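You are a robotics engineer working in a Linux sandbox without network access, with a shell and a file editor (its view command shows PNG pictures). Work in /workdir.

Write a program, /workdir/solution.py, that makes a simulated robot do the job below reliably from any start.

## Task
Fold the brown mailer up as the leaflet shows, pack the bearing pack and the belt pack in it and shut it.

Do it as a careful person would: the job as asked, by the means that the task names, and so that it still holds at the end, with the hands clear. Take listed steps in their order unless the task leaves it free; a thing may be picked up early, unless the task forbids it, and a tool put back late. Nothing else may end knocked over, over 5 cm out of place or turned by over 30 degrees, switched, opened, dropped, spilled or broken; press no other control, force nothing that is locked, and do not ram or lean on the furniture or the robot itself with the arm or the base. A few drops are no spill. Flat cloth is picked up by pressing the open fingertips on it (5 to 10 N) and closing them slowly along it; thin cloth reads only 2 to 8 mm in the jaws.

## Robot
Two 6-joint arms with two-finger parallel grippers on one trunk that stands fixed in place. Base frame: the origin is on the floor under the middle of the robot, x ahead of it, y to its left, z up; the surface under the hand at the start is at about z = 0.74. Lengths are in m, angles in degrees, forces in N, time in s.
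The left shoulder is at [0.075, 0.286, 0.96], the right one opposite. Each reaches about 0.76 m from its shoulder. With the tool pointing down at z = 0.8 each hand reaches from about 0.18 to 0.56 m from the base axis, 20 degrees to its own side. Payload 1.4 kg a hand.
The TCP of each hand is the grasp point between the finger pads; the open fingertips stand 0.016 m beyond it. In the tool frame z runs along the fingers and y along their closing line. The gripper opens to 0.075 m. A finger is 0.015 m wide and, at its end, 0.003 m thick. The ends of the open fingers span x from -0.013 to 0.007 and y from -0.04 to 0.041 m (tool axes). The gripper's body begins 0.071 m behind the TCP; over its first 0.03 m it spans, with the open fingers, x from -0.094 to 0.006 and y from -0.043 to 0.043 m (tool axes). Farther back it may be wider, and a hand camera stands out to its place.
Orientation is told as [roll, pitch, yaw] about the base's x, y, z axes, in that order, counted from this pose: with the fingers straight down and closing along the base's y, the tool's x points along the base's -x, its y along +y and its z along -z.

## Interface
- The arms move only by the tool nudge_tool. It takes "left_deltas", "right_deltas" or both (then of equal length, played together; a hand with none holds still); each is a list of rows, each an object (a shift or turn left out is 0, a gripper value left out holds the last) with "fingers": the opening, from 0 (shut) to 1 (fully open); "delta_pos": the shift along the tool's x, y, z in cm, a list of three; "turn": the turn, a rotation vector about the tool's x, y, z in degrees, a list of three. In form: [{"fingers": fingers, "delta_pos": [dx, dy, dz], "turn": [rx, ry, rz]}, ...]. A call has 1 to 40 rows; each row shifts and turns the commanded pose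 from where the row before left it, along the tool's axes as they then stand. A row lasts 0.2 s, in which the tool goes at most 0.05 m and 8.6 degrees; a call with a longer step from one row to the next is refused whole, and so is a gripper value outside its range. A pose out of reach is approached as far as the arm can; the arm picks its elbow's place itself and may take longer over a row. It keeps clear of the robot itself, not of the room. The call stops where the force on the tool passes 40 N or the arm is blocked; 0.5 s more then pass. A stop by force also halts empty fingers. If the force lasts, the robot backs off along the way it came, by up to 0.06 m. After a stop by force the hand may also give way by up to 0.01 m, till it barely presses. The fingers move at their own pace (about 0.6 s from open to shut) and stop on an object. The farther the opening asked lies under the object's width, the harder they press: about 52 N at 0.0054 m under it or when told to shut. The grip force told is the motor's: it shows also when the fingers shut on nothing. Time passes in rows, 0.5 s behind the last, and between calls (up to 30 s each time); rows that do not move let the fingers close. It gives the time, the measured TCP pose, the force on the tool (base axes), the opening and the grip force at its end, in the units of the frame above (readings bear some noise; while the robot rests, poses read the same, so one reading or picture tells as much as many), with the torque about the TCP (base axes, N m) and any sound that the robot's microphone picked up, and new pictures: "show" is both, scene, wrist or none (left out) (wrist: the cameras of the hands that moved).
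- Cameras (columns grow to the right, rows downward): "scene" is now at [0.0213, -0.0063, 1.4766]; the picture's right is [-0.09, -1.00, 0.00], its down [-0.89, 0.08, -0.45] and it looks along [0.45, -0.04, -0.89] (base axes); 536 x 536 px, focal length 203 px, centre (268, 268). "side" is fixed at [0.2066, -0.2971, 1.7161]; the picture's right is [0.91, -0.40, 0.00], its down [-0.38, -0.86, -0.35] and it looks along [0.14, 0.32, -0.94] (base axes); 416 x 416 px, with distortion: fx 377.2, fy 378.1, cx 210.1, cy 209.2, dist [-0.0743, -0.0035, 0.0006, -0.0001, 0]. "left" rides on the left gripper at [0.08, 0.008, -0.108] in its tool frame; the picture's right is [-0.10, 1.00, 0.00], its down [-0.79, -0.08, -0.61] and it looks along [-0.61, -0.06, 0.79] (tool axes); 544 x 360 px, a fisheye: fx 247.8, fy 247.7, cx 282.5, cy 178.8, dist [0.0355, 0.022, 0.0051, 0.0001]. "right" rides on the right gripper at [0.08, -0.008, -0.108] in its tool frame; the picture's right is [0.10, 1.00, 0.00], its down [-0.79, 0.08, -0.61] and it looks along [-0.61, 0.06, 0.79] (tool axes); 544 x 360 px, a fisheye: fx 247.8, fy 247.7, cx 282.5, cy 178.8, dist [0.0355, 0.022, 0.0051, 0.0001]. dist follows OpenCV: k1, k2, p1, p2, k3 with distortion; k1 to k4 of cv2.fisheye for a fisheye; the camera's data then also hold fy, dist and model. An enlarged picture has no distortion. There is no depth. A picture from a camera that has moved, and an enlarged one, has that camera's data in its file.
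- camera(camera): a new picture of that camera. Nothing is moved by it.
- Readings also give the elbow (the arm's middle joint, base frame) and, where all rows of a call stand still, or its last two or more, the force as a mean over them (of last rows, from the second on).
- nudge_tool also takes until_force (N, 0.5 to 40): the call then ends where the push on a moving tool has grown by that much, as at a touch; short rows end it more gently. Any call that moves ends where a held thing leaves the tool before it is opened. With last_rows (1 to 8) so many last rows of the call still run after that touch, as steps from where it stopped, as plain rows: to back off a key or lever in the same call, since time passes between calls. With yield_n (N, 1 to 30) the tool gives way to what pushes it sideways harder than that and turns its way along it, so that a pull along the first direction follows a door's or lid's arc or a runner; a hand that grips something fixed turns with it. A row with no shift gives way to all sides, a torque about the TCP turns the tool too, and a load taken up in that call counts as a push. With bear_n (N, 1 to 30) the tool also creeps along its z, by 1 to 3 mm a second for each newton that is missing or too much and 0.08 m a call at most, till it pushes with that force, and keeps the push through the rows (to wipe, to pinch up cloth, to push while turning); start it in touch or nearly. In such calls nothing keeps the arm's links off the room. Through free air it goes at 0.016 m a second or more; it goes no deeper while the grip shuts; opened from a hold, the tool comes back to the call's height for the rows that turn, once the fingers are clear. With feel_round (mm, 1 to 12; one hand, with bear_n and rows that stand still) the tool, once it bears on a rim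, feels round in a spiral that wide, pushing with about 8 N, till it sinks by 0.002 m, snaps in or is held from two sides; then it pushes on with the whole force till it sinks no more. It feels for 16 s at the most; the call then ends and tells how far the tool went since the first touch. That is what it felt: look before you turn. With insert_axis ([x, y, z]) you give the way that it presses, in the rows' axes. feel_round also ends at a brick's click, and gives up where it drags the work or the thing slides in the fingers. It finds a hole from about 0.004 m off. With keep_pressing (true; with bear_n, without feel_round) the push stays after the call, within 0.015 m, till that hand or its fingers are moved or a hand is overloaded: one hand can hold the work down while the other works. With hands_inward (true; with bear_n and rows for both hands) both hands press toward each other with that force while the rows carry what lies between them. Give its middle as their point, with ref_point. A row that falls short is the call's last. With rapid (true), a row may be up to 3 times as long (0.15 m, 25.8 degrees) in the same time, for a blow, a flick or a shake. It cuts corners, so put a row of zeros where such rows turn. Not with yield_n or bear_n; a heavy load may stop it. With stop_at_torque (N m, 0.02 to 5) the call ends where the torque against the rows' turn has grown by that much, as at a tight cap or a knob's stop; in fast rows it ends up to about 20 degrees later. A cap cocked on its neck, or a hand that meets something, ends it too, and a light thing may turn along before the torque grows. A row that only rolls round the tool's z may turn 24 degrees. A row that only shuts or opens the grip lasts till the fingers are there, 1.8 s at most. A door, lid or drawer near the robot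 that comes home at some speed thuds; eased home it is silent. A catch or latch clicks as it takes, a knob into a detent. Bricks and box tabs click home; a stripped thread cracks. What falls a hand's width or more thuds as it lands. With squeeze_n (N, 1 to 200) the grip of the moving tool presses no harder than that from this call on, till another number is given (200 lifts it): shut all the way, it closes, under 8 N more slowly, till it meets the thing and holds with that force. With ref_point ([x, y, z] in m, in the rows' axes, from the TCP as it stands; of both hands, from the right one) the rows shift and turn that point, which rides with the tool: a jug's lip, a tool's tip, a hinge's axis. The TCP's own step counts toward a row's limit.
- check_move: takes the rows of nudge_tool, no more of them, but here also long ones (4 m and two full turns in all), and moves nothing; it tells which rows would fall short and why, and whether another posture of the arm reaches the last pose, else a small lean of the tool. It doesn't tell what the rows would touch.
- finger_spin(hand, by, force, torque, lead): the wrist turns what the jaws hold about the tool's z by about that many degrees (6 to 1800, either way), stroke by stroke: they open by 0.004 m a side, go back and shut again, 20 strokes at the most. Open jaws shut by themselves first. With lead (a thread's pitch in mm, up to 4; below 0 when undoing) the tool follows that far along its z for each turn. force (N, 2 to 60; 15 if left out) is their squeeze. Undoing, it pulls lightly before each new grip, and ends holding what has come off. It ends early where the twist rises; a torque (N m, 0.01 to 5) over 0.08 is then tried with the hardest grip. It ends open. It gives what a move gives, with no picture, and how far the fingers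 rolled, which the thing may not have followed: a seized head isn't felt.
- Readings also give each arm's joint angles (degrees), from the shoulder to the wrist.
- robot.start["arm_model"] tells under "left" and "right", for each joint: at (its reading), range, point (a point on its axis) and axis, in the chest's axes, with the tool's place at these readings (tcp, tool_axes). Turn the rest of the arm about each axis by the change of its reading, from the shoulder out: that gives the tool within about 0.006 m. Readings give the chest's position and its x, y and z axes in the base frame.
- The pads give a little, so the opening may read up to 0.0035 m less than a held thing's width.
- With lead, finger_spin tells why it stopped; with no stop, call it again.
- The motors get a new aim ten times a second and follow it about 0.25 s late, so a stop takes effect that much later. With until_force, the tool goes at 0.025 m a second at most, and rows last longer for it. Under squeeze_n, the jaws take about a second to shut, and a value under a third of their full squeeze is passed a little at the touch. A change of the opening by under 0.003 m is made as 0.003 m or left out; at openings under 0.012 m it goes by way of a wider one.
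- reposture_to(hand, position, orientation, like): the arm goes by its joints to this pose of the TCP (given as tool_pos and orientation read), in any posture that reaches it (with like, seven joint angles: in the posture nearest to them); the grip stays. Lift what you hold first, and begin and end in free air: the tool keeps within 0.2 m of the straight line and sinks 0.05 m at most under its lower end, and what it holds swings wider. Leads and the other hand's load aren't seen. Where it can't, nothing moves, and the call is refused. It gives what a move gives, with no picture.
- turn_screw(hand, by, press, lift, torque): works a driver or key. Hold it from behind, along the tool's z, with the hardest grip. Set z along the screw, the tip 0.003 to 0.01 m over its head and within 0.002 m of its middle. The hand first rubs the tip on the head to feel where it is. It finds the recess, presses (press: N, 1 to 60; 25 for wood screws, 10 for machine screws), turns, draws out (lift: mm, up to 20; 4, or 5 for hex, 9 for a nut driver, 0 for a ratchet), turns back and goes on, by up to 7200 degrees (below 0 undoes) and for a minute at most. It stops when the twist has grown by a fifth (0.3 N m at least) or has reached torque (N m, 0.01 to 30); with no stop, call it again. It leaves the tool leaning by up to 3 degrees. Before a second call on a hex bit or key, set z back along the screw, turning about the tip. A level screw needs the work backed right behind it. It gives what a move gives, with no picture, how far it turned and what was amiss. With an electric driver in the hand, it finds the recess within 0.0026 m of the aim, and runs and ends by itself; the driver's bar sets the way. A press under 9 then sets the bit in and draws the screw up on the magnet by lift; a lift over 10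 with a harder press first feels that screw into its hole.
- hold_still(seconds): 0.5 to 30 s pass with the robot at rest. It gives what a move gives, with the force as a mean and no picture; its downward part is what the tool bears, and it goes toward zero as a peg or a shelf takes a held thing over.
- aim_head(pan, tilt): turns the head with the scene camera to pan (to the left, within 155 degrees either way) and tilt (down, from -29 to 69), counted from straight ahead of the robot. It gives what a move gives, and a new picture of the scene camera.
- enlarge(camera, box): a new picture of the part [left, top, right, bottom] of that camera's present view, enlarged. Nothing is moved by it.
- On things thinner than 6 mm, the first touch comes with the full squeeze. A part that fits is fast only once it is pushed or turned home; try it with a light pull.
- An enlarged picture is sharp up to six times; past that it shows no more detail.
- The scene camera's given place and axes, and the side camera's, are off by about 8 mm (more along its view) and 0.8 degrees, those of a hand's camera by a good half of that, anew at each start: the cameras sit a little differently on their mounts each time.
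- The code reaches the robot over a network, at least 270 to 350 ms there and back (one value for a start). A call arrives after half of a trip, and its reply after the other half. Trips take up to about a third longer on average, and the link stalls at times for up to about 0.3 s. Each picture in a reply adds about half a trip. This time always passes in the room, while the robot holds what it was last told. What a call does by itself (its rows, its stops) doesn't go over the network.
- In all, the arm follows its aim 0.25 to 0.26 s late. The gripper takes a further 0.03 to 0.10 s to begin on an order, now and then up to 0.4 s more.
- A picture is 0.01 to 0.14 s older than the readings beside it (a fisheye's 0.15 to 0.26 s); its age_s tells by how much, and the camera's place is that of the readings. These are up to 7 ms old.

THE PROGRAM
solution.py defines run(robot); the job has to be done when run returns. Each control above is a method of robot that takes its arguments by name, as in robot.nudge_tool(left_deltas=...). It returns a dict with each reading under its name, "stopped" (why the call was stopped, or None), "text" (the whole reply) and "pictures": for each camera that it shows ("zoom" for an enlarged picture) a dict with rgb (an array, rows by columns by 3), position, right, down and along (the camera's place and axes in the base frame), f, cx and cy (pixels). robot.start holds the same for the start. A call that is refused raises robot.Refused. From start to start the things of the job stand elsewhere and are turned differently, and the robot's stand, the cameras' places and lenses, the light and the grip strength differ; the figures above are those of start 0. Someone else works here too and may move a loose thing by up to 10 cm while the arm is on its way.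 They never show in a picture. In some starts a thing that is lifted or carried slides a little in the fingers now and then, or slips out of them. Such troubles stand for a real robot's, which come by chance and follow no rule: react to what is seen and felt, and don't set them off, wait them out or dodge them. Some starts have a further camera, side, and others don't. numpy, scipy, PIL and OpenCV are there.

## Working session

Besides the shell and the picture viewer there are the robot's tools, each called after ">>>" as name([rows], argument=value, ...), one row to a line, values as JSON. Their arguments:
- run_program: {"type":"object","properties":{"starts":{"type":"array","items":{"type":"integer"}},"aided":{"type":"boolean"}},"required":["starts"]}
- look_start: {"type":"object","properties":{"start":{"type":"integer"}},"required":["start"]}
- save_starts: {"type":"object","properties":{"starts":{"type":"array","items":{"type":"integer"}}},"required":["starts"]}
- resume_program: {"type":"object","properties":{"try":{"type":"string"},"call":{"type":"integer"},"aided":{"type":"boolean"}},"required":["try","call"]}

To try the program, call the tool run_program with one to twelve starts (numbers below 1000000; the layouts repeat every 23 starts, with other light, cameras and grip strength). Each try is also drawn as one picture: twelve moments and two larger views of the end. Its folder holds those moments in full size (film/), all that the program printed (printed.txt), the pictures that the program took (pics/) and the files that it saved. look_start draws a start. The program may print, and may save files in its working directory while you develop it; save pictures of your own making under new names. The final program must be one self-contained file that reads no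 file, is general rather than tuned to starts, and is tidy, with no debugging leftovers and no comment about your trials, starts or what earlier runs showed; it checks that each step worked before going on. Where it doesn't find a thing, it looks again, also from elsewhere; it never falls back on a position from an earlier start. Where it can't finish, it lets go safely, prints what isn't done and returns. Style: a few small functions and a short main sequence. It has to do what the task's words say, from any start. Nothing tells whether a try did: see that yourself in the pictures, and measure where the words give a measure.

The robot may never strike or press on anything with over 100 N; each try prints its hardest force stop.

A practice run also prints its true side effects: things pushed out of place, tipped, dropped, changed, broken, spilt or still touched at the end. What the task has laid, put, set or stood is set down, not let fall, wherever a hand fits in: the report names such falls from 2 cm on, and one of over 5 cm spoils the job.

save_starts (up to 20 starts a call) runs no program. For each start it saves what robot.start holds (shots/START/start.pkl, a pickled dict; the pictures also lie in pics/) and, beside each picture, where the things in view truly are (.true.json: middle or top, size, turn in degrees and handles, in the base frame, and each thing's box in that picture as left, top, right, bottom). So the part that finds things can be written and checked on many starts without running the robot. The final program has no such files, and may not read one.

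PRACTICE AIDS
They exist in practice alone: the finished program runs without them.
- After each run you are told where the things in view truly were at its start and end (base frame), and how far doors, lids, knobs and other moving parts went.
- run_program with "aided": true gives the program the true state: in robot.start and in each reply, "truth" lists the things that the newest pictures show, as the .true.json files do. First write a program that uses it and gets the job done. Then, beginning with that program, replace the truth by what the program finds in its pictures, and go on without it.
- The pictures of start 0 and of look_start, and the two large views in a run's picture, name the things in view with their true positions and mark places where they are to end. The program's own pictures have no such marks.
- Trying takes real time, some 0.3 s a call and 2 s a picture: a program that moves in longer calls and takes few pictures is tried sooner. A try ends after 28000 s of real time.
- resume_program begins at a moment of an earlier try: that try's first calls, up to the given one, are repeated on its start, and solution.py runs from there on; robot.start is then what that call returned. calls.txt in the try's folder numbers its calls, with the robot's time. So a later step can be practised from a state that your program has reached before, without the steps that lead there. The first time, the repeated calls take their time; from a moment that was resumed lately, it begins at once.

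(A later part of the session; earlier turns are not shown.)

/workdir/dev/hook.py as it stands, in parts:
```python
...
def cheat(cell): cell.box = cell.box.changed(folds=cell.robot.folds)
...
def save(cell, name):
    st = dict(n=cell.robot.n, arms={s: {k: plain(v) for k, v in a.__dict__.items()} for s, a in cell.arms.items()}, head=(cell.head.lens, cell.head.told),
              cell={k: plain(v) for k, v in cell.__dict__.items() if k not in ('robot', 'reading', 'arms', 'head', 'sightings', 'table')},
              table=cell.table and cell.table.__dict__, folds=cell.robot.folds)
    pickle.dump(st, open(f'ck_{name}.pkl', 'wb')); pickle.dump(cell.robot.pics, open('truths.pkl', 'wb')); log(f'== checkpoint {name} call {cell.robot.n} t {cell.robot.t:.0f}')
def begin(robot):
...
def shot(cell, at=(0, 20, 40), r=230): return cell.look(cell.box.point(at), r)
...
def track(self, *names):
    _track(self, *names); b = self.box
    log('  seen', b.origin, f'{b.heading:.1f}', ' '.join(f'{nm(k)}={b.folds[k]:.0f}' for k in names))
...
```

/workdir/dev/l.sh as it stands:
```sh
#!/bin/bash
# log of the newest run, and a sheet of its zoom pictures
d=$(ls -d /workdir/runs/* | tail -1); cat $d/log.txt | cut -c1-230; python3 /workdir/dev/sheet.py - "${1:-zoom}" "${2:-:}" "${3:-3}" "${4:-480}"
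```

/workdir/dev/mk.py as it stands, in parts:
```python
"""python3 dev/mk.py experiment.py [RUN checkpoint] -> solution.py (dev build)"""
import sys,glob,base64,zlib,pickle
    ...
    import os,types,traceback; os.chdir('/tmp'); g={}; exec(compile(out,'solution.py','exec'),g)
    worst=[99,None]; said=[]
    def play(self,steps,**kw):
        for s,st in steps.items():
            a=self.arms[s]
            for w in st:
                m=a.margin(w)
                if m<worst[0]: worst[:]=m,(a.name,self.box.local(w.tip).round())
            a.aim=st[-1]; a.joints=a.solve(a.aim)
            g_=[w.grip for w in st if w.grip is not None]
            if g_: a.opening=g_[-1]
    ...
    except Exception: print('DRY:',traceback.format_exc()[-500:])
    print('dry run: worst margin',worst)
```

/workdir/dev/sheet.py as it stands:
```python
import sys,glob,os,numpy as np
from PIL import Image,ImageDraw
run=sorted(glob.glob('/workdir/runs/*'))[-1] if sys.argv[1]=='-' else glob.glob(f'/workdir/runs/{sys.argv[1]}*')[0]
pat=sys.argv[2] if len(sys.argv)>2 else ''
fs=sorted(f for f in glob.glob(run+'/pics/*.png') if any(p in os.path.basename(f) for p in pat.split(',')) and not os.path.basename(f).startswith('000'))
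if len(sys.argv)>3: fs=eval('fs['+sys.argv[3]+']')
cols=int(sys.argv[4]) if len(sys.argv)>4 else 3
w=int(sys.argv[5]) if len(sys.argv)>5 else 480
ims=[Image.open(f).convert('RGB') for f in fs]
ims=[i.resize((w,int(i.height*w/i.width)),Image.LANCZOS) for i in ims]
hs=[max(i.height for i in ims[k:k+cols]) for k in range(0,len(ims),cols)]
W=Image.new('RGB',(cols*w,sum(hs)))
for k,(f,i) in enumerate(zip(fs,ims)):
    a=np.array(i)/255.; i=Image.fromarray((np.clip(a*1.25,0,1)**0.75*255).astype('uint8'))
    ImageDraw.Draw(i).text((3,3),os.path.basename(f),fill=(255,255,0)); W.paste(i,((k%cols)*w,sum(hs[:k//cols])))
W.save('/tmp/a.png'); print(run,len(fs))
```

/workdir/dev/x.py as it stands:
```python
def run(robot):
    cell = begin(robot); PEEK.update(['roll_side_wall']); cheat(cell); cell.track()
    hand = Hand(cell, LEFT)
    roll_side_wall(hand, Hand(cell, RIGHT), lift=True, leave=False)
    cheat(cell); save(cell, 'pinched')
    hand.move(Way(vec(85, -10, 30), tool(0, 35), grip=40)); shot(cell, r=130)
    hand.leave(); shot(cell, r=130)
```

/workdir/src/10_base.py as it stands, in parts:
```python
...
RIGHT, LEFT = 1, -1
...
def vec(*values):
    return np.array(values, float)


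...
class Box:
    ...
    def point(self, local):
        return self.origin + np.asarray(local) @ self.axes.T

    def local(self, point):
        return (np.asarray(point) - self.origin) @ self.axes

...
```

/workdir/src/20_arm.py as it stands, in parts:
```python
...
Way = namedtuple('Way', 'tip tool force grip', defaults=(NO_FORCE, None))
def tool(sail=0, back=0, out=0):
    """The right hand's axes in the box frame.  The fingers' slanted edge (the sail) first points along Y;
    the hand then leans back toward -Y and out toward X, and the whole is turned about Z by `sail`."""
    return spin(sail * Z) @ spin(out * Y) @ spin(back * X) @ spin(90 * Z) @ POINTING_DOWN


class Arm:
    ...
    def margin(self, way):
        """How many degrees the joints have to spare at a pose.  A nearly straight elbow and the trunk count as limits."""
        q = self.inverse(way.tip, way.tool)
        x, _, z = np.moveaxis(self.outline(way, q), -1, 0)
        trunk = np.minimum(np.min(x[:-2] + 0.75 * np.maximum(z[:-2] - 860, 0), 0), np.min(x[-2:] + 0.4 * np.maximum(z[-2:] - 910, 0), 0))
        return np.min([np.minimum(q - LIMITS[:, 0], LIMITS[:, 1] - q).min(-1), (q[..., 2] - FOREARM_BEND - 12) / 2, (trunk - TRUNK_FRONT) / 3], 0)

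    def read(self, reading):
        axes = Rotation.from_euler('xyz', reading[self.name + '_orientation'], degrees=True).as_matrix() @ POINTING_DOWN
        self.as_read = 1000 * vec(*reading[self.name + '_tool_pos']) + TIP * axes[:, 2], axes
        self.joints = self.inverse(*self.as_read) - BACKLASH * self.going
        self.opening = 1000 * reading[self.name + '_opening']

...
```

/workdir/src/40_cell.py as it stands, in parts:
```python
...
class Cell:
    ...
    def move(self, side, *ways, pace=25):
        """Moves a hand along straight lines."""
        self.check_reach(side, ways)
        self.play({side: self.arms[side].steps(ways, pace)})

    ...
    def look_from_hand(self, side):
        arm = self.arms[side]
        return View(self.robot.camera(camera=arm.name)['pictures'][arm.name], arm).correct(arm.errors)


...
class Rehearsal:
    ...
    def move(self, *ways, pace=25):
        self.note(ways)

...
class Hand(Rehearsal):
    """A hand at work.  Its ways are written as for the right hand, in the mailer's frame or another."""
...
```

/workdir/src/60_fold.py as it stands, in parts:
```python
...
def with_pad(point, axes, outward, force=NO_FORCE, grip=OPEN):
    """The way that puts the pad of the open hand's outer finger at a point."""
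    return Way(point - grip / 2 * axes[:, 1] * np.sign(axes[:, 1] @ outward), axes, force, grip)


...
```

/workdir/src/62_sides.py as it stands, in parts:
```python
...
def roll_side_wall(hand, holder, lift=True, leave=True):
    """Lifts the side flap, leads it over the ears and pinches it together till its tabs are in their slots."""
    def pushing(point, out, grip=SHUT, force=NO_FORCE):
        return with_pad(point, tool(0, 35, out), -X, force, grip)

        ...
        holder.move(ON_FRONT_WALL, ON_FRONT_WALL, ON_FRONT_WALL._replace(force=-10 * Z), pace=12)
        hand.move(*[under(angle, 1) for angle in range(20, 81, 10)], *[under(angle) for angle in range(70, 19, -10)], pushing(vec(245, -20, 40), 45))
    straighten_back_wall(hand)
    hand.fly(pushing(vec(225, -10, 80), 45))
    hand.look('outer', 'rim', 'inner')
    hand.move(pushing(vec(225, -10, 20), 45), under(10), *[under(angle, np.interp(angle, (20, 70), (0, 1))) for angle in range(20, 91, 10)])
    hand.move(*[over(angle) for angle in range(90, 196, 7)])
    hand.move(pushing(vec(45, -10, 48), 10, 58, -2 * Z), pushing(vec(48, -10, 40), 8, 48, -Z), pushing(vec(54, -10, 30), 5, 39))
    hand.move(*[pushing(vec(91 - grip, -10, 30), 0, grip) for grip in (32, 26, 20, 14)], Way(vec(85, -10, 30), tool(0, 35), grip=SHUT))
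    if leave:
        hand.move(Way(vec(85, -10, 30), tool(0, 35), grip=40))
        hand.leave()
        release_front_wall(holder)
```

>>> resume_program(try="046_start0", call=193, aided=true)

```text
start 0: the program crashed; ended at 518 s after 13 calls; force stops 1, the hardest at 40 N; side effects: spares box front is still touched; spares box right inner is still touched; picture: runs/050_start0/film.png
truly, at the start (base frame, m): brown mailer middle [0.391, -0.078, 0.741], turned -73.0 degrees; bearing pack middle [0.341, 0.198, 0.748], turned -30.0 degrees; brown mailer inside top [0.395, -0.077, 0.743], turned -73.0 degrees; belt pack middle [0.318, -0.303, 0.748], turned -83.0 degrees; brown mailer right front ear middle [0.347, -0.205, 0.741], turned to -0.0 degrees (shut 90.0, open 0.0); brown mailer left front ear middle [0.283, 0.001, 0.741], turned to -0.0 degrees (shut 90.0, open 0.0); brown mailer left inner wall middle [0.337, 0.095, 0.741], turned to 0.0 degrees (shut 90.0, open 0.0); brown mailer left wall top middle [0.347, 0.065, 0.741], turned to 0.0 degrees (shut 90.0, open 0.0); brown mailer right outer wall middle [0.426, -0.19, 0.741], turned to -0.0 degrees (shut 90.0, open 0.0); brown mailer right wall top middle [0.436, -0.221, 0.741], turned to 0.0 degrees (shut 90.0, open 0.0); brown mailer left outer wall middle [0.356, 0.034, 0.741], turned to -0.0 degrees (shut 90.0, open 0.0); brown mailer front wall middle [0.314, -0.102, 0.741], turned to 0.0 degrees (shut 90.0, open 0.0); brown mailer right inner wall middle [0.445, -0.252, 0.741], turned to 0.0 degrees (shut 90.0, open 0.0); brown mailer left back ear middle [0.436, 0.049, 0.741], turned to 0.0 degrees (shut 90.0, open 0.0); brown mailer right back ear middle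 [0.5, -0.157, 0.741], turned to 0.0 degrees (shut 90.0, open 0.0); brown mailer back wall middle [0.469, -0.054, 0.741], turned to -0.0 degrees (shut 90.0, open 0.0)
truly, at the end (base frame, m): brown mailer middle [0.255, -0.346, 0.863], turned -174.0 degrees; bearing pack middle [0.301, 0.347, 0.748], turned 11.0 degrees; belt pack middle [0.671, -0.308, 0.748], turned -1.0 degrees; brown mailer right front ear middle [0.199, -0.324, 0.957], turned to 61.4 degrees (shut 90.0, open 0.0); brown mailer front wall middle [0.277, -0.296, 0.905], turned to 66.4 degrees (shut 90.0, open 0.0); brown mailer right outer wall middle [0.16, -0.358, 0.932], turned to 8.4 degrees (shut 90.0, open 0.0); brown mailer right back ear middle [0.192, -0.395, 0.925], turned to 76.6 degrees (shut 90.0, open 0.0); brown mailer right wall top middle [0.136, -0.362, 0.953], turned to 4.4 degrees (shut 90.0, open 0.0); brown mailer back wall middle [0.263, -0.408, 0.867], turned to 84.2 degrees (shut 90.0, open 0.0); brown mailer right lid wing middle [0.226, -0.436, 0.984], turned to 1.4 degrees (shut 90.0, open 0.0); brown mailer right inner wall middle [0.116, -0.368, 0.977], turned to 3.8 degrees (shut 90.0, open 0.0); brown mailer left front ear middle [0.353, -0.311, 0.854], turned to 77.5 degrees (shut 90.0, open 0.0); brown mailer lid middle [0.307, -0.429, 0.929], turned to 17.2 degrees (shut 90.0, open 0.0); brown mailer left back ear middle [0.341, -0.38, 0.825], turned to 78.4 degrees (shut 90.0, open 0.0); brown mailer tuck flap middle [0.35, -0.44, 0.991], turned to 0.8 degrees (shut 90.0, open 0.0); brown mailer left outer wall middle [0.353, -0.337, 0.8], turned to 4.2 degrees (shut 90.0, open 0.0)
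truly, parts that move: brown mailer right front ear turns from 90 (shut) to 0 (open) degrees: -0 at the start, -23.2 to 142.5 on the way, 61.4 at the end; brown mailer left front ear turns from 90 (shut) to 0 (open) degrees: -0 at the start, -23.2 to 143.9 on the way, 77.5 at the end; brown mailer left inner wall turns from 90 (shut) to 0 (open) degrees: 0 at the start, 0 to 2.8 on the way, 1.3 at the end; brown mailer left wall top turns from 90 (shut) to 0 (open) degrees: 0 at the start, -0.1 to 2.9 on the way, 1.2 at the end; brown mailer right outer wall turns from 90 (shut) to 0 (open) degrees: -0 at the start, -0 to 8.4 on the way, 8.4 at the end; brown mailer right wall top turns from 90 (shut) to 0 (open) degrees: 0 at the start, -0.6 to 4.4 on the way, 4.4 at the end; brown mailer left outer wall turns from 90 (shut) to 0 (open) degrees: -0 at the start, -0 to 4.2 on the way, 4.2 at the end; brown mailer front wall turns from 90 (shut) to 0 (open) degrees: 0 at the start, 0 to 86.3 on the way, 66.4 at the end
Traceback (most recent call last):
  File "solution.py", line 1370, in run
    roll_side_wall(hand, Hand(cell, RIGHT), lift=True, leave=False)
    ~~~~~~~~~~~~~~^^^^^^^^^^^^^^^^^^^^^^^^^^^^^^^^^^^^^^^^^^^^^^^^^
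  File "solution.py", line 1145, in roll_side_wall
    hand.move(pushing(vec(228, -20, 7), 45), pushing(vec(188, -20, 7), 45), under(15))
    ~~~~~~~~~^^^^^^^^^^^^^^^^^^^^^^^^^^^^^^^^^^^^^^^^^^^^^^^^^^^^^^^^^^^^^^^^^^^^^^^^^
  File "solution.py", line 1362, in hmove
    _hmove(self, *ways, **kw)
    ~~~~~~^^^^^^^^^^^^^^^^^^^
  File "solution.py", line 683, in move
    self.cell.move(self.side, *self.placed(ways), pace=pace)
    ~~~~~~~~~~~~~~^^^^^^^^^^^^^^^^^^^^^^^^^^^^^^^^^^^^^^^^^^
  File "solution.py", line 563, in move
    self.play({side: self.arms[side].steps(ways, pace)})
    ~~~~~~~~~^^^^^^^^^^^^^^^^^^^^^^^^^^^^^^^^^^^^^^^^^^^
  File "solution.py", line 1304, in play
    _play(self, steps, **kw)
    ~~~~~^^^^^^^^^^^^^^^^^^^
  File "solution.py", line 554, in play
    raise Failed(f'a move was cut short: {reply["stopped"] or "out of reach"}')
<run_path>.Failed: a move was cut short: stopped in row 7 (left hand): the force on the tool passed its limit at 40 N (the readings are from after the stop); the commanded pose is now the measured one
```

```bash
cd /workdir; dev/l.sh zoom -1: 1 500
```

```text
  [194] TRUE [0.425, 0.032, 0.741] -1.0 tilt 0 front=81 backEL=79 frontEL=78 frontER=61
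  seen [426.5  26.7 740.3] -1.2 
195 498s r aim [ 50. -63.  94.] err [-1.   0.7 -2. ] F [ 4. -6.  0.] o 48.0 
196 500s r aim [ 38. -55.  34.] err [ 5.5 -2.  -3.8] F [ 4. -6.  2.] o 2.4 g 52
197 502s r aim [ 38. -55.  34.] err [ 7.9 -2.9 -6.6] F [ 1.  1. 13.] o 2.4 g 52
  [198] TRUE [0.423, 0.032, 0.742] -1.0 tilt 0 back=69 front=86 lid=15 backER=77
  seen [424.6  26.5 740.3] -2.0 
199 506s l aim [-245.  -20.   40.] err [ 3.  -3.7 -2.8] F [1. 0. 4.] o 0.0 
200 508s r aim [ 38. -49.  66.] err [-0.1  2.6  2. ] F [-1. -1. -4.] o 2.4 g 52
  [201] TRUE [0.428, 0.04, 0.762] 0.0 tilt 21 back=69 front=64
  !! 202 stopped in row 7 (left hand): the force on the tool passed its limit at 40 N (the readings are from after the stop); the commanded pose is now the measured one []
/workdir/runs/050_start0 1
```

```bash
cd /workdir; python3 - <<'EOF'
s=open('src/62_sides.py').read()
s=s.replace("return with_pad(point, tool(0, 35, out), -X, force, grip)","return with_pad(point, tool(0, np.interp(point[0], (130, 185), (35, 15)), out), -X, force, grip)")
open('src/62_sides.py','w').write(s)
s=open('dev/mk.py').read()
s=s.replace("                m=a.margin(w)\n","""                m=a.margin(w)
                low=(w.tip+BP@w.tool.T)[:,2].min()-740
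                if low<lowest[0]: lowest[:]=round(low),a.name,self.box.local(w.tip).round()
""").replace("    worst=[99,None];","    import numpy as np,itertools; BP=np.array(list(itertools.product((-90,6),(-57,57),(-86,-112)))+list(itertools.product((72,104),(-22,22),(-110,-145)))); lowest=[99]\n    worst=[99,None];").replace("print('dry run: worst margin',worst)","print('dry run: worst margin %.0f'%worst[0],worst[1],'lowest body',lowest)")
open('dev/mk.py','w').write(s)
EOF
python3 dev/mk.py dev/x.py 046 j6
```

```text
resume 046_start0 call 193
dry run: worst margin 19 ('left', array([-269., -207.,  190.])) lowest body [25, 'left', array([-188.,  -20.,    7.])]
```

>>> resume_program(try="046_start0", call=193, aided=true)

```text
start 0: the program ran to its end; ended at 555 s after 31 calls; force stops 0; side effects: spares box front is still touched; picture: runs/051_start0/film.png
truly, at the start (base frame, m): brown mailer middle [0.391, -0.078, 0.741], turned -73.0 degrees; bearing pack middle [0.341, 0.198, 0.748], turned -30.0 degrees; brown mailer inside top [0.395, -0.077, 0.743], turned -73.0 degrees; belt pack middle [0.318, -0.303, 0.748], turned -83.0 degrees; brown mailer right front ear middle [0.347, -0.205, 0.741], turned to -0.0 degrees (shut 90.0, open 0.0); brown mailer left front ear middle [0.283, 0.001, 0.741], turned to -0.0 degrees (shut 90.0, open 0.0); brown mailer left inner wall middle [0.337, 0.095, 0.741], turned to 0.0 degrees (shut 90.0, open 0.0); brown mailer left wall top middle [0.347, 0.065, 0.741], turned to 0.0 degrees (shut 90.0, open 0.0); brown mailer right outer wall middle [0.426, -0.19, 0.741], turned to -0.0 degrees (shut 90.0, open 0.0); brown mailer right wall top middle [0.436, -0.221, 0.741], turned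 to 0.0 degrees (shut 90.0, open 0.0); brown mailer left outer wall middle [0.356, 0.034, 0.741], turned to -0.0 degrees (shut 90.0, open 0.0); brown mailer front wall middle [0.314, -0.102, 0.741], turned to 0.0 degrees (shut 90.0, open 0.0); brown mailer right inner wall middle [0.445, -0.252, 0.741], turned to 0.0 degrees (shut 90.0, open 0.0); brown mailer left back ear middle [0.436, 0.049, 0.741], turned to 0.0 degrees (shut 90.0, open 0.0); brown mailer right back ear middle [0.5, -0.157, 0.741], turned to 0.0 degrees (shut 90.0, open 0.0); brown mailer back wall middle [0.469, -0.054, 0.741], turned to -0.0 degrees (shut 90.0, open 0.0)
truly, at the end (base frame, m): brown mailer middle [0.426, 0.027, 0.742], turned -92.0 degrees; bearing pack middle [0.301, 0.347, 0.748], turned 11.0 degrees; brown mailer inside top [0.43, 0.027, 0.743], turned -92.0 degrees; belt pack middle [0.671, -0.308, 0.748], turned -1.0 degrees; brown mailer right front ear middle [0.387, -0.067, 0.771], turned to 61.1 degrees (shut 90.0, open 0.0); brown mailer front wall middle [0.371, 0.03, 0.77], turned to 85.1 degrees (shut 90.0, open 0.0); brown mailer right outer wall middle [0.421, -0.09, 0.742], turned to 0.9 degrees (shut 90.0, open 0.0); brown mailer right back ear middle [0.458, -0.064, 0.773], turned to 76.6 degrees (shut 90.0, open 0.0); brown mailer right wall top middle [0.42, -0.122, 0.742], turned to -0.6 degrees (shut 90.0, open 0.0); brown mailer back wall middle [0.484, 0.025, 0.77], turned to 78.7 degrees (shut 90.0, open 0.0); brown mailer right lid wing middle [0.481, -0.073, 0.85], turned to -0.0 degrees (shut 90.0, open 0.0); brown mailer right inner wall middle [0.418, -0.154, 0.743], turned to 0.5 degrees (shut 90.0, open 0.0); brown mailer lid middle [0.485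, 0.025, 0.849], turned to 15.8 degrees (shut 90.0, open 0.0); brown mailer left front ear middle [0.397, 0.116, 0.771], turned to 82.3 degrees (shut 90.0, open 0.0); brown mailer left inner wall middle [0.43, 0.127, 0.806], turned to 64.6 degrees (shut 90.0, open 0.0); brown mailer left back ear middle [0.465, 0.115, 0.773], turned to 78.8 degrees (shut 90.0, open 0.0)
truly, parts that move: brown mailer right front ear turns from 90 (shut) to 0 (open) degrees: -0 at the start, -0 to 61.1 on the way, 61.1 at the end; brown mailer left front ear turns from 90 (shut) to 0 (open) degrees: -0 at the start, -0 to 89.8 on the way, 82.3 at the end; brown mailer left inner wall turns from 90 (shut) to 0 (open) degrees: 0 at the start, 0 to 120 on the way, 64.6 at the end; brown mailer left wall top turns from 90 (shut) to 0 (open) degrees: 0 at the start, -0.1 to 72.5 on the way, 37.3 at the end; brown mailer right outer wall turns from 90 (shut) to 0 (open) degrees: -0 at the start, -0 to 1 on the way, 0.9 at the end; brown mailer right wall top turns from 90 (shut) to 0 (open) degrees: 0 at the start, -0.6 to 0 on the way, -0.6 at the end; brown mailer left outer wall turns from 90 (shut) to 0 (open) degrees: -0 at the start, -0 to 90.4 on the way, 50.6 at the end; brown mailer front wall turns from 90 (shut) to 0 (open) degrees: 0 at the start, 0 to 86 on the way, 85.1 at the end
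```

```bash
cd /workdir; dev/l.sh zoom -1: 1 500
```

```text
  [194] TRUE [0.425, 0.032, 0.741] -1.0 tilt 0 front=81 backEL=79 frontEL=78 frontER=61
  seen [426.5  26.7 740.3] -1.2 
195 498s r aim [ 50. -63.  94.] err [-0.7  0.3 -2. ] F [ 4. -6.  0.] o 48.0 
196 500s r aim [ 38. -55.  34.] err [ 5.3 -0.3 -3.7] F [ 4. -4.  2.] o 2.4 g 52
197 502s r aim [ 38. -55.  34.] err [ 8.7 -1.3 -7.9] F [-0.  2. 13.] o 2.4 g 52
  [198] TRUE [0.425, 0.032, 0.742] -2.0 tilt 0 back=69 front=86 lid=15 backER=77
  seen [426.7  26.9 740.3] -2.3 
199 506s l aim [-245.  -20.   40.] err [-1.4 -3.1 -3.5] F [ 3. -5.  2.] o 0.0 
200 508s r aim [ 39. -50.  66.] err [0.5 1.9 1.5] F [-1. -2. -4.] o 2.4 g 52
  [201] TRUE [0.427, 0.041, 0.763] 0.0 tilt 21 back=69 front=63
202 510s l aim [-182.  -10.   23.] err [-7.4  5.5 -1.6] F [-3. -0. -2.] o 0.0 
  [203] TRUE [0.428, 0.029, 0.76] -2.0 tilt 20 back=69 front=65 innerL=6 outerL=9 rimL=6
204 513s r aim [ 39. -54.  34.] err [12.6 -0.8 -7.1] F [-1.  4. 14.] o 2.4 g 52
  [205] TRUE [0.427, 0.026, 0.742] -3.0 tilt 0 back=69 front=86 outerL=12
206 520s l aim [-245.  -20.   40.] err [-0.5  2.5 -1.1] F [ 4. -6.  3.] o 0.0 
  [207] TRUE [0.426, 0.027, 0.742] -2.0 tilt 0 back=69 innerL=1 outerL=33 rimL=1
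208 524s l aim [-160.  100.  105.] err [ 3.1  1.  -4. ] F [  1. -11.   1.] o 0.0 
209 529s l aim [-200.   20.  135.] err [ 2.4 -0.1 -5.6] F [-1.  8. -1.] o 0.0 
210 530s l aim [-225.  -10.   80.] err [ 4.  -1.9 -3.9] F [-0.  1.  2.] o 0.0 
  [211] TRUE [0.426, 0.027, 0.742] -2.0 tilt 0 back=80 lid=16 outerL=24
  seen [427.2  21.  740.3] -3.0 outerL=25 rimL=-8 innerL=8
212 536s l aim [-91. -10.  97.] err [ 0.8 -0.1 -3.1] F [-2. -0. -5.] o 0.0 
  [213] TRUE [0.426, 0.027, 0.742] -2.0 tilt 0 backEL=90 frontEL=90 innerL=4 outerL=90 rimL=5
214 541s l aim [-84. -10.  45.] err [-0.9 -1.1 -3.4] F [1. 3. 5.] o 74.8 
  [215] TRUE [0.426, 0.027, 0.741] -2.0 tilt 0 back=77 innerL=42 outerL=87 rimL=72
216 544s l aim [-73. -10.  28.] err [-0.2  1.3  2.7] F [-3. -6.  5.] o 39.2 
  [217] TRUE [0.426, 0.027, 0.741] -2.0 tilt 0 back=77 innerL=72 rimL=67
218 546s l aim [-85. -10.  30.] err [-2.2  2.6 -1.2] F [ 3.  5. -2.] o 8.0 g 50
  [219] TRUE [0.426, 0.027, 0.741] -3.0 tilt 0 back=78 innerL=120 outerL=90 rimL=60
== checkpoint pinched call 219 t 546
220 549s l aim [-85. -10.  30.] err [-0.8  2.9 -1.3] F [ 1. -1.  0.] o 40.0 
  [221] TRUE [0.426, 0.027, 0.741] -3.0 tilt 0 back=79 innerL=103 outerL=89 rimL=51
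222 551s l aim [-85. -50.  87.] err [-1.6  2.2 -1.3] F [ 2.  5. -1.] o 40.0 
  [224] TRUE [0.426, 0.027, 0.742] -2.0 tilt 0 back=79 backEL=79 frontEL=82 innerL=65
/workdir/runs/051_start0 1
```

```bash
cd /workdir; grep -E "TRUE|aim" runs/029_start*/log.txt | tail -14 | cut -c1-200; python3 - <<'EOF'
s=open('src/62_sides.py').read()
a=s.index("    hand.move(*[pushing(vec(91 - grip")
s=s[:a]+"\n\n"
open('src/62_sides.py','w').write(s)
EOF
cat > dev/x.py <<'EOF'
def run(robot):
    cell = begin(robot); cheat(cell); cell.track()
    hand = Hand(cell, LEFT)
    roll_side_wall(hand, Hand(cell, RIGHT), lift=True, leave=False)
    cell.box = hand.frame; shot(cell); cheat(cell); save(cell, 'loose')
    for grip in (30, 22, 17, 13):
        hand.move(Way(vec(90 - grip / 2, -10, 24), tool(0, 35), grip=grip)); shot(cell, r=130)
    save(cell, 'snug')
    hand.move(Way(vec(85, -10, 24), tool(0, 35), grip=10)); shot(cell, r=130)
    cell.look_from_hand(LEFT); cell.look_from_hand(RIGHT)
EOF
python3 dev/mk.py dev/x.py 046 j6
```

```text
62 148s l aim [-150.   -0.   45.] err [ 0.3 -5.3 -2.2] F [-1. -5.  1.] o 50.0
63 151s l aim [-150.   -0.    5.] err [-0.1 -4.9 -2.8] F [-1.  1. 22.] o 50.0
64 155s r aim [ 40. -83.  50.] err [-1.   0.7 -1.3] F [-1.  1.  3.] o 74.9
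65 158s r aim [ 40. -83.  10.] err [ 5.9 -6.4 -8.6] F [-1.  1.  4.] o 74.9
66 160s r aim [ 40. -74.  11.] err [12.7  5.8 -4.9] F [ 4. -8. -2.] o 74.9
  [67] TRUE [0.388, -0.001, 0.743] -3.0 tilt 1 
68 165s r aim [ 40. -40.  64.] err [ 19.3  -9.6 -20.3] F [-0. -7. -4.] o 74.9
  [69] TRUE [0.403, 0.001, 0.772] 2.0 tilt 13 rimL=6 innerL=4 outerL=2
70 167s r aim [ 40. -70.  56.] err [ 1.6 -1.5 -2.6] F [-5.  4. -2.] o 74.9
71 169s r aim [ 70. -86. 117.] err [-0.2 -0.7 -3.5] F [-4.  1. -0.] o 74.9
72 173s r aim [ 312. -144.  190.] err [-0.2 -2.3 -5.7] F [-1. -1. -3.] o 74.9
73 175s l aim [-195.    0.   59.] err [ 1.7 -3.1 -2.5] F [ 1. -1. -4.] o 50.0
74 179s l aim [-287. -175.  190.] err [-0.1 -0.   0.3] F [2. 4. 2.] o 50.0
  [75] TRUE [0.401, -0.003, 0.742] 1.0 tilt 0 
resume 046_start0 call 193
dry run: worst margin 23 ('right', array([ 318., -175.,  182.])) lowest body [25, 'left', array([-188.,  -20.,    7.])]
```

>>> resume_program(try="046_start0", call=193, aided=true)

```text
start 0: the program ran to its end; ended at 553 s after 30 calls; force stops 0; side effects: spares box front is still touched; spares box left side is still touched; spares box left inner is still touched; picture: runs/052_start0/film.png
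truly, at the start (base frame, m): brown mailer middle [0.391, -0.078, 0.741], turned -73.0 degrees; bearing pack middle [0.341, 0.198, 0.748], turned -30.0 degrees; brown mailer inside top [0.395, -0.077, 0.743], turned -73.0 degrees; belt pack middle [0.318, -0.303, 0.748], turned -83.0 degrees; brown mailer right front ear middle [0.347, -0.205, 0.741], turned to -0.0 degrees (shut 90.0, open 0.0); brown mailer left front ear middle [0.283, 0.001, 0.741], turned to -0.0 degrees (shut 90.0, open 0.0); brown mailer left inner wall middle [0.337, 0.095, 0.741], turned to 0.0 degrees (shut 90.0, open 0.0); brown mailer left wall top middle [0.347, 0.065, 0.741], turned to 0.0 degrees (shut 90.0, open 0.0); brown mailer right outer wall middle [0.426, -0.19, 0.741], turned to -0.0 degrees (shut 90.0, open 0.0); brown mailer right wall top middle [0.436, -0.221, 0.741], turned to 0.0 degrees (shut 90.0, open 0.0); brown mailer left outer wall middle [0.356, 0.034, 0.741], turned to -0.0 degrees (shut 90.0, open 0.0); brown mailer front wall middle [0.314, -0.102, 0.741], turned to 0.0 degrees (shut 90.0, open 0.0); brown mailer right inner wall middle [0.445, -0.252, 0.741], turned to 0.0 degrees (shut 90.0, open 0.0); brown mailer left back ear middle [0.436, 0.049, 0.741], turned to 0.0 degrees (shut 90.0, open 0.0); brown mailer right back ear middle [0.5, -0.157, 0.741], turned to 0.0 degrees (shut 90.0, open 0.0); brown mailer back wall middle [0.469, -0.054, 0.741], turned to -0.0 degrees (shut 90.0, open 0.0)
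truly, at the end (base frame, m): brown mailer middle [0.431, 0.022, 0.741], turned -95.0 degrees; bearing pack middle [0.301, 0.347, 0.748], turned 11.0 degrees; brown mailer inside top [0.435, 0.022, 0.743], turned -95.0 degrees; belt pack middle [0.671, -0.308, 0.748], turned -1.0 degrees; brown mailer left inner wall middle [0.437, 0.099, 0.776], turned to 117.5 degrees (shut 90.0, open 0.0); brown mailer left outer wall middle [0.438, 0.11, 0.771], turned to 90.1 degrees (shut 90.0, open 0.0); brown mailer left front ear middle [0.406, 0.11, 0.771], turned to 89.6 degrees (shut 90.0, open 0.0); brown mailer left wall top middle [0.438, 0.108, 0.802], turned to 50.6 degrees (shut 90.0, open 0.0); brown mailer right front ear middle [0.388, -0.07, 0.771], turned to 61.2 degrees (shut 90.0, open 0.0); brown mailer front wall middle [0.376, 0.027, 0.77], turned to 85.2 degrees (shut 90.0, open 0.0); brown mailer left back ear middle [0.482, 0.103, 0.777], turned to 90.0 degrees (shut 90.0, open 0.0); brown mailer right outer wall middle [0.421, -0.095, 0.742], turned to 0.8 degrees (shut 90.0, open 0.0); brown mailer right back ear middle [0.468, -0.071, 0.776], turned to 76.5 degrees (shut 90.0, open 0.0); brown mailer back wall middle [0.496, 0.017, 0.767], turned to 62.9 degrees (shut 90.0, open 0.0); brown mailer right wall top middle [0.418, -0.127, 0.742], turned to -0.6 degrees (shut 90.0, open 0.0); brown mailer left lid wing middle [0.525, 0.112, 0.844], turned to 19.8 degrees (shut 90.0, open 0.0)
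truly, parts that move: brown mailer right front ear turns from 90 (shut) to 0 (open) degrees: -0 at the start, -0 to 61.2 on the way, 61.2 at the end; brown mailer left front ear turns from 90 (shut) to 0 (open) degrees: -0 at the start, -0 to 89.6 on the way, 89.6 at the end; brown mailer left inner wall turns from 90 (shut) to 0 (open) degrees: 0 at the start, 0 to 117.6 on the way, 117.5 at the end; brown mailer left wall top turns from 90 (shut) to 0 (open) degrees: 0 at the start, -0.1 to 55.9 on the way, 50.6 at the end; brown mailer right outer wall turns from 90 (shut) to 0 (open) degrees: -0 at the start, -0 to 1 on the way, 0.8 at the end; brown mailer right wall top turns from 90 (shut) to 0 (open) degrees: 0 at the start, -0.6 to 0 on the way, -0.6 at the end; brown mailer left outer wall turns from 90 (shut) to 0 (open) degrees: -0 at the start, -0 to 90.1 on the way, 90.1 at the end; brown mailer front wall turns from 90 (shut) to 0 (open) degrees: 0 at the start, 0 to 86.2 on the way, 85.2 at the end
```

```bash
cd /workdir; dev/l.sh left,right : 2 640 | tail -20
```

```text
  seen [432.1  16.4 740.3] -5.7 outerL=21 rimL=-1 innerL=2
208 534s l aim [-91. -10.  98.] err [ 1.4 -0.5 -3.4] F [-2. -0. -5.] o 0.0 
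209 538s l aim [-84. -10.  45.] err [-0.9 -1.2 -3.5] F [-0.  1.  7.] o 74.8 
210 540s l aim [-73. -10.  28.] err [-0.2  1.   3.2] F [-4. -8.  5.] o 39.2 
  [211] TRUE [0.43, 0.023, 0.741] -5.0 tilt 0 back=60 backEL=90 frontEL=89 innerL=88 outerL=88 rimL=51 wingL=20
== checkpoint loose call 211 t 540
212 542s l aim [-75. -10.  24.] err [-2.2  1.5  5.5] F [-6. -8.  8.] o 30.0 g 5
  [213] TRUE [0.43, 0.023, 0.741] -5.0 tilt 0 back=60 innerL=103 rimL=47
214 544s l aim [-79. -10.  24.] err [-1.2  2.8  5.7] F [ 0. -2. 11.] o 24.0 g 18
  [215] TRUE [0.431, 0.022, 0.741] -5.0 tilt 0 back=61 innerL=111 rimL=45
216 546s l aim [-82. -10.  24.] err [-0.1  2.5  4.7] F [3. 1. 3.] o 20.8 g 34
  [217] TRUE [0.431, 0.022, 0.741] -5.0 tilt 0 back=61 innerL=115 outerL=90
218 549s l aim [-84. -10.  24.] err [0.4 2.6 5.2] F [3. 3. 4.] o 17.2 g 33
  [219] TRUE [0.431, 0.022, 0.741] -5.0 tilt 0 back=62 rimL=48
== checkpoint snug call 219 t 549
220 551s l aim [-85. -10.  24.] err [0.5 2.6 5.2] F [2. 1. 2.] o 14.4 g 40
  [221] TRUE [0.431, 0.022, 0.741] -5.0 tilt 0 back=62 innerL=118 rimL=50
  [222] TRUE [0.431, 0.022, 0.741] -5.0 tilt 0 back=63
  [223] TRUE [0.431, 0.022, 0.741] -5.0 tilt 0 back=63
/workdir/runs/052_start0 2
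```

View /tmp/a.png

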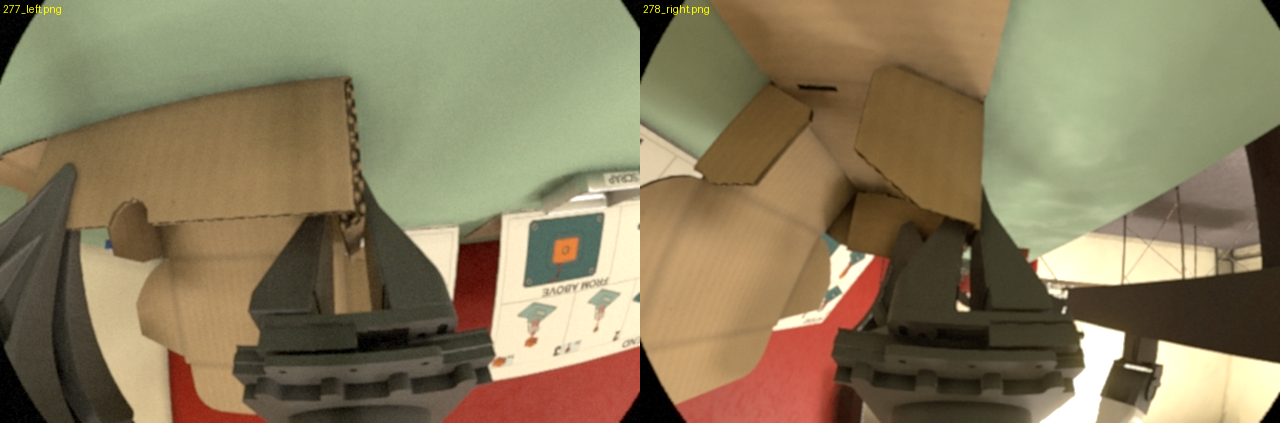

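```bash
cd /workdir; ls; ls src dev; wc -l src/*.py
```

```text
dev
pics
runs
shots
solution.py
src
start0
dev:
clr.py
common.py
e1.py
e2.py
e3.py
e4.py
hook.py
kin.py
l.sh
lib0.py
lib1.py
mk.py
model.py
sheet.py
x.py

src:
10_base.py
20_arm.py
30_vision.py
40_cell.py
45_table.py
47_plan.py
50_setup.py
60_fold.py
62_sides.py
70_packs.py
80_jobs.py
  165 src/10_base.py
  157 src/20_arm.py
  197 src/30_vision.py
  176 src/40_cell.py
  127 src/45_table.py
   99 src/47_plan.py
   58 src/50_setup.py
   99 src/60_fold.py
   77 src/62_sides.py
   94 src/70_packs.py
   20 src/80_jobs.py
 1269 total
```

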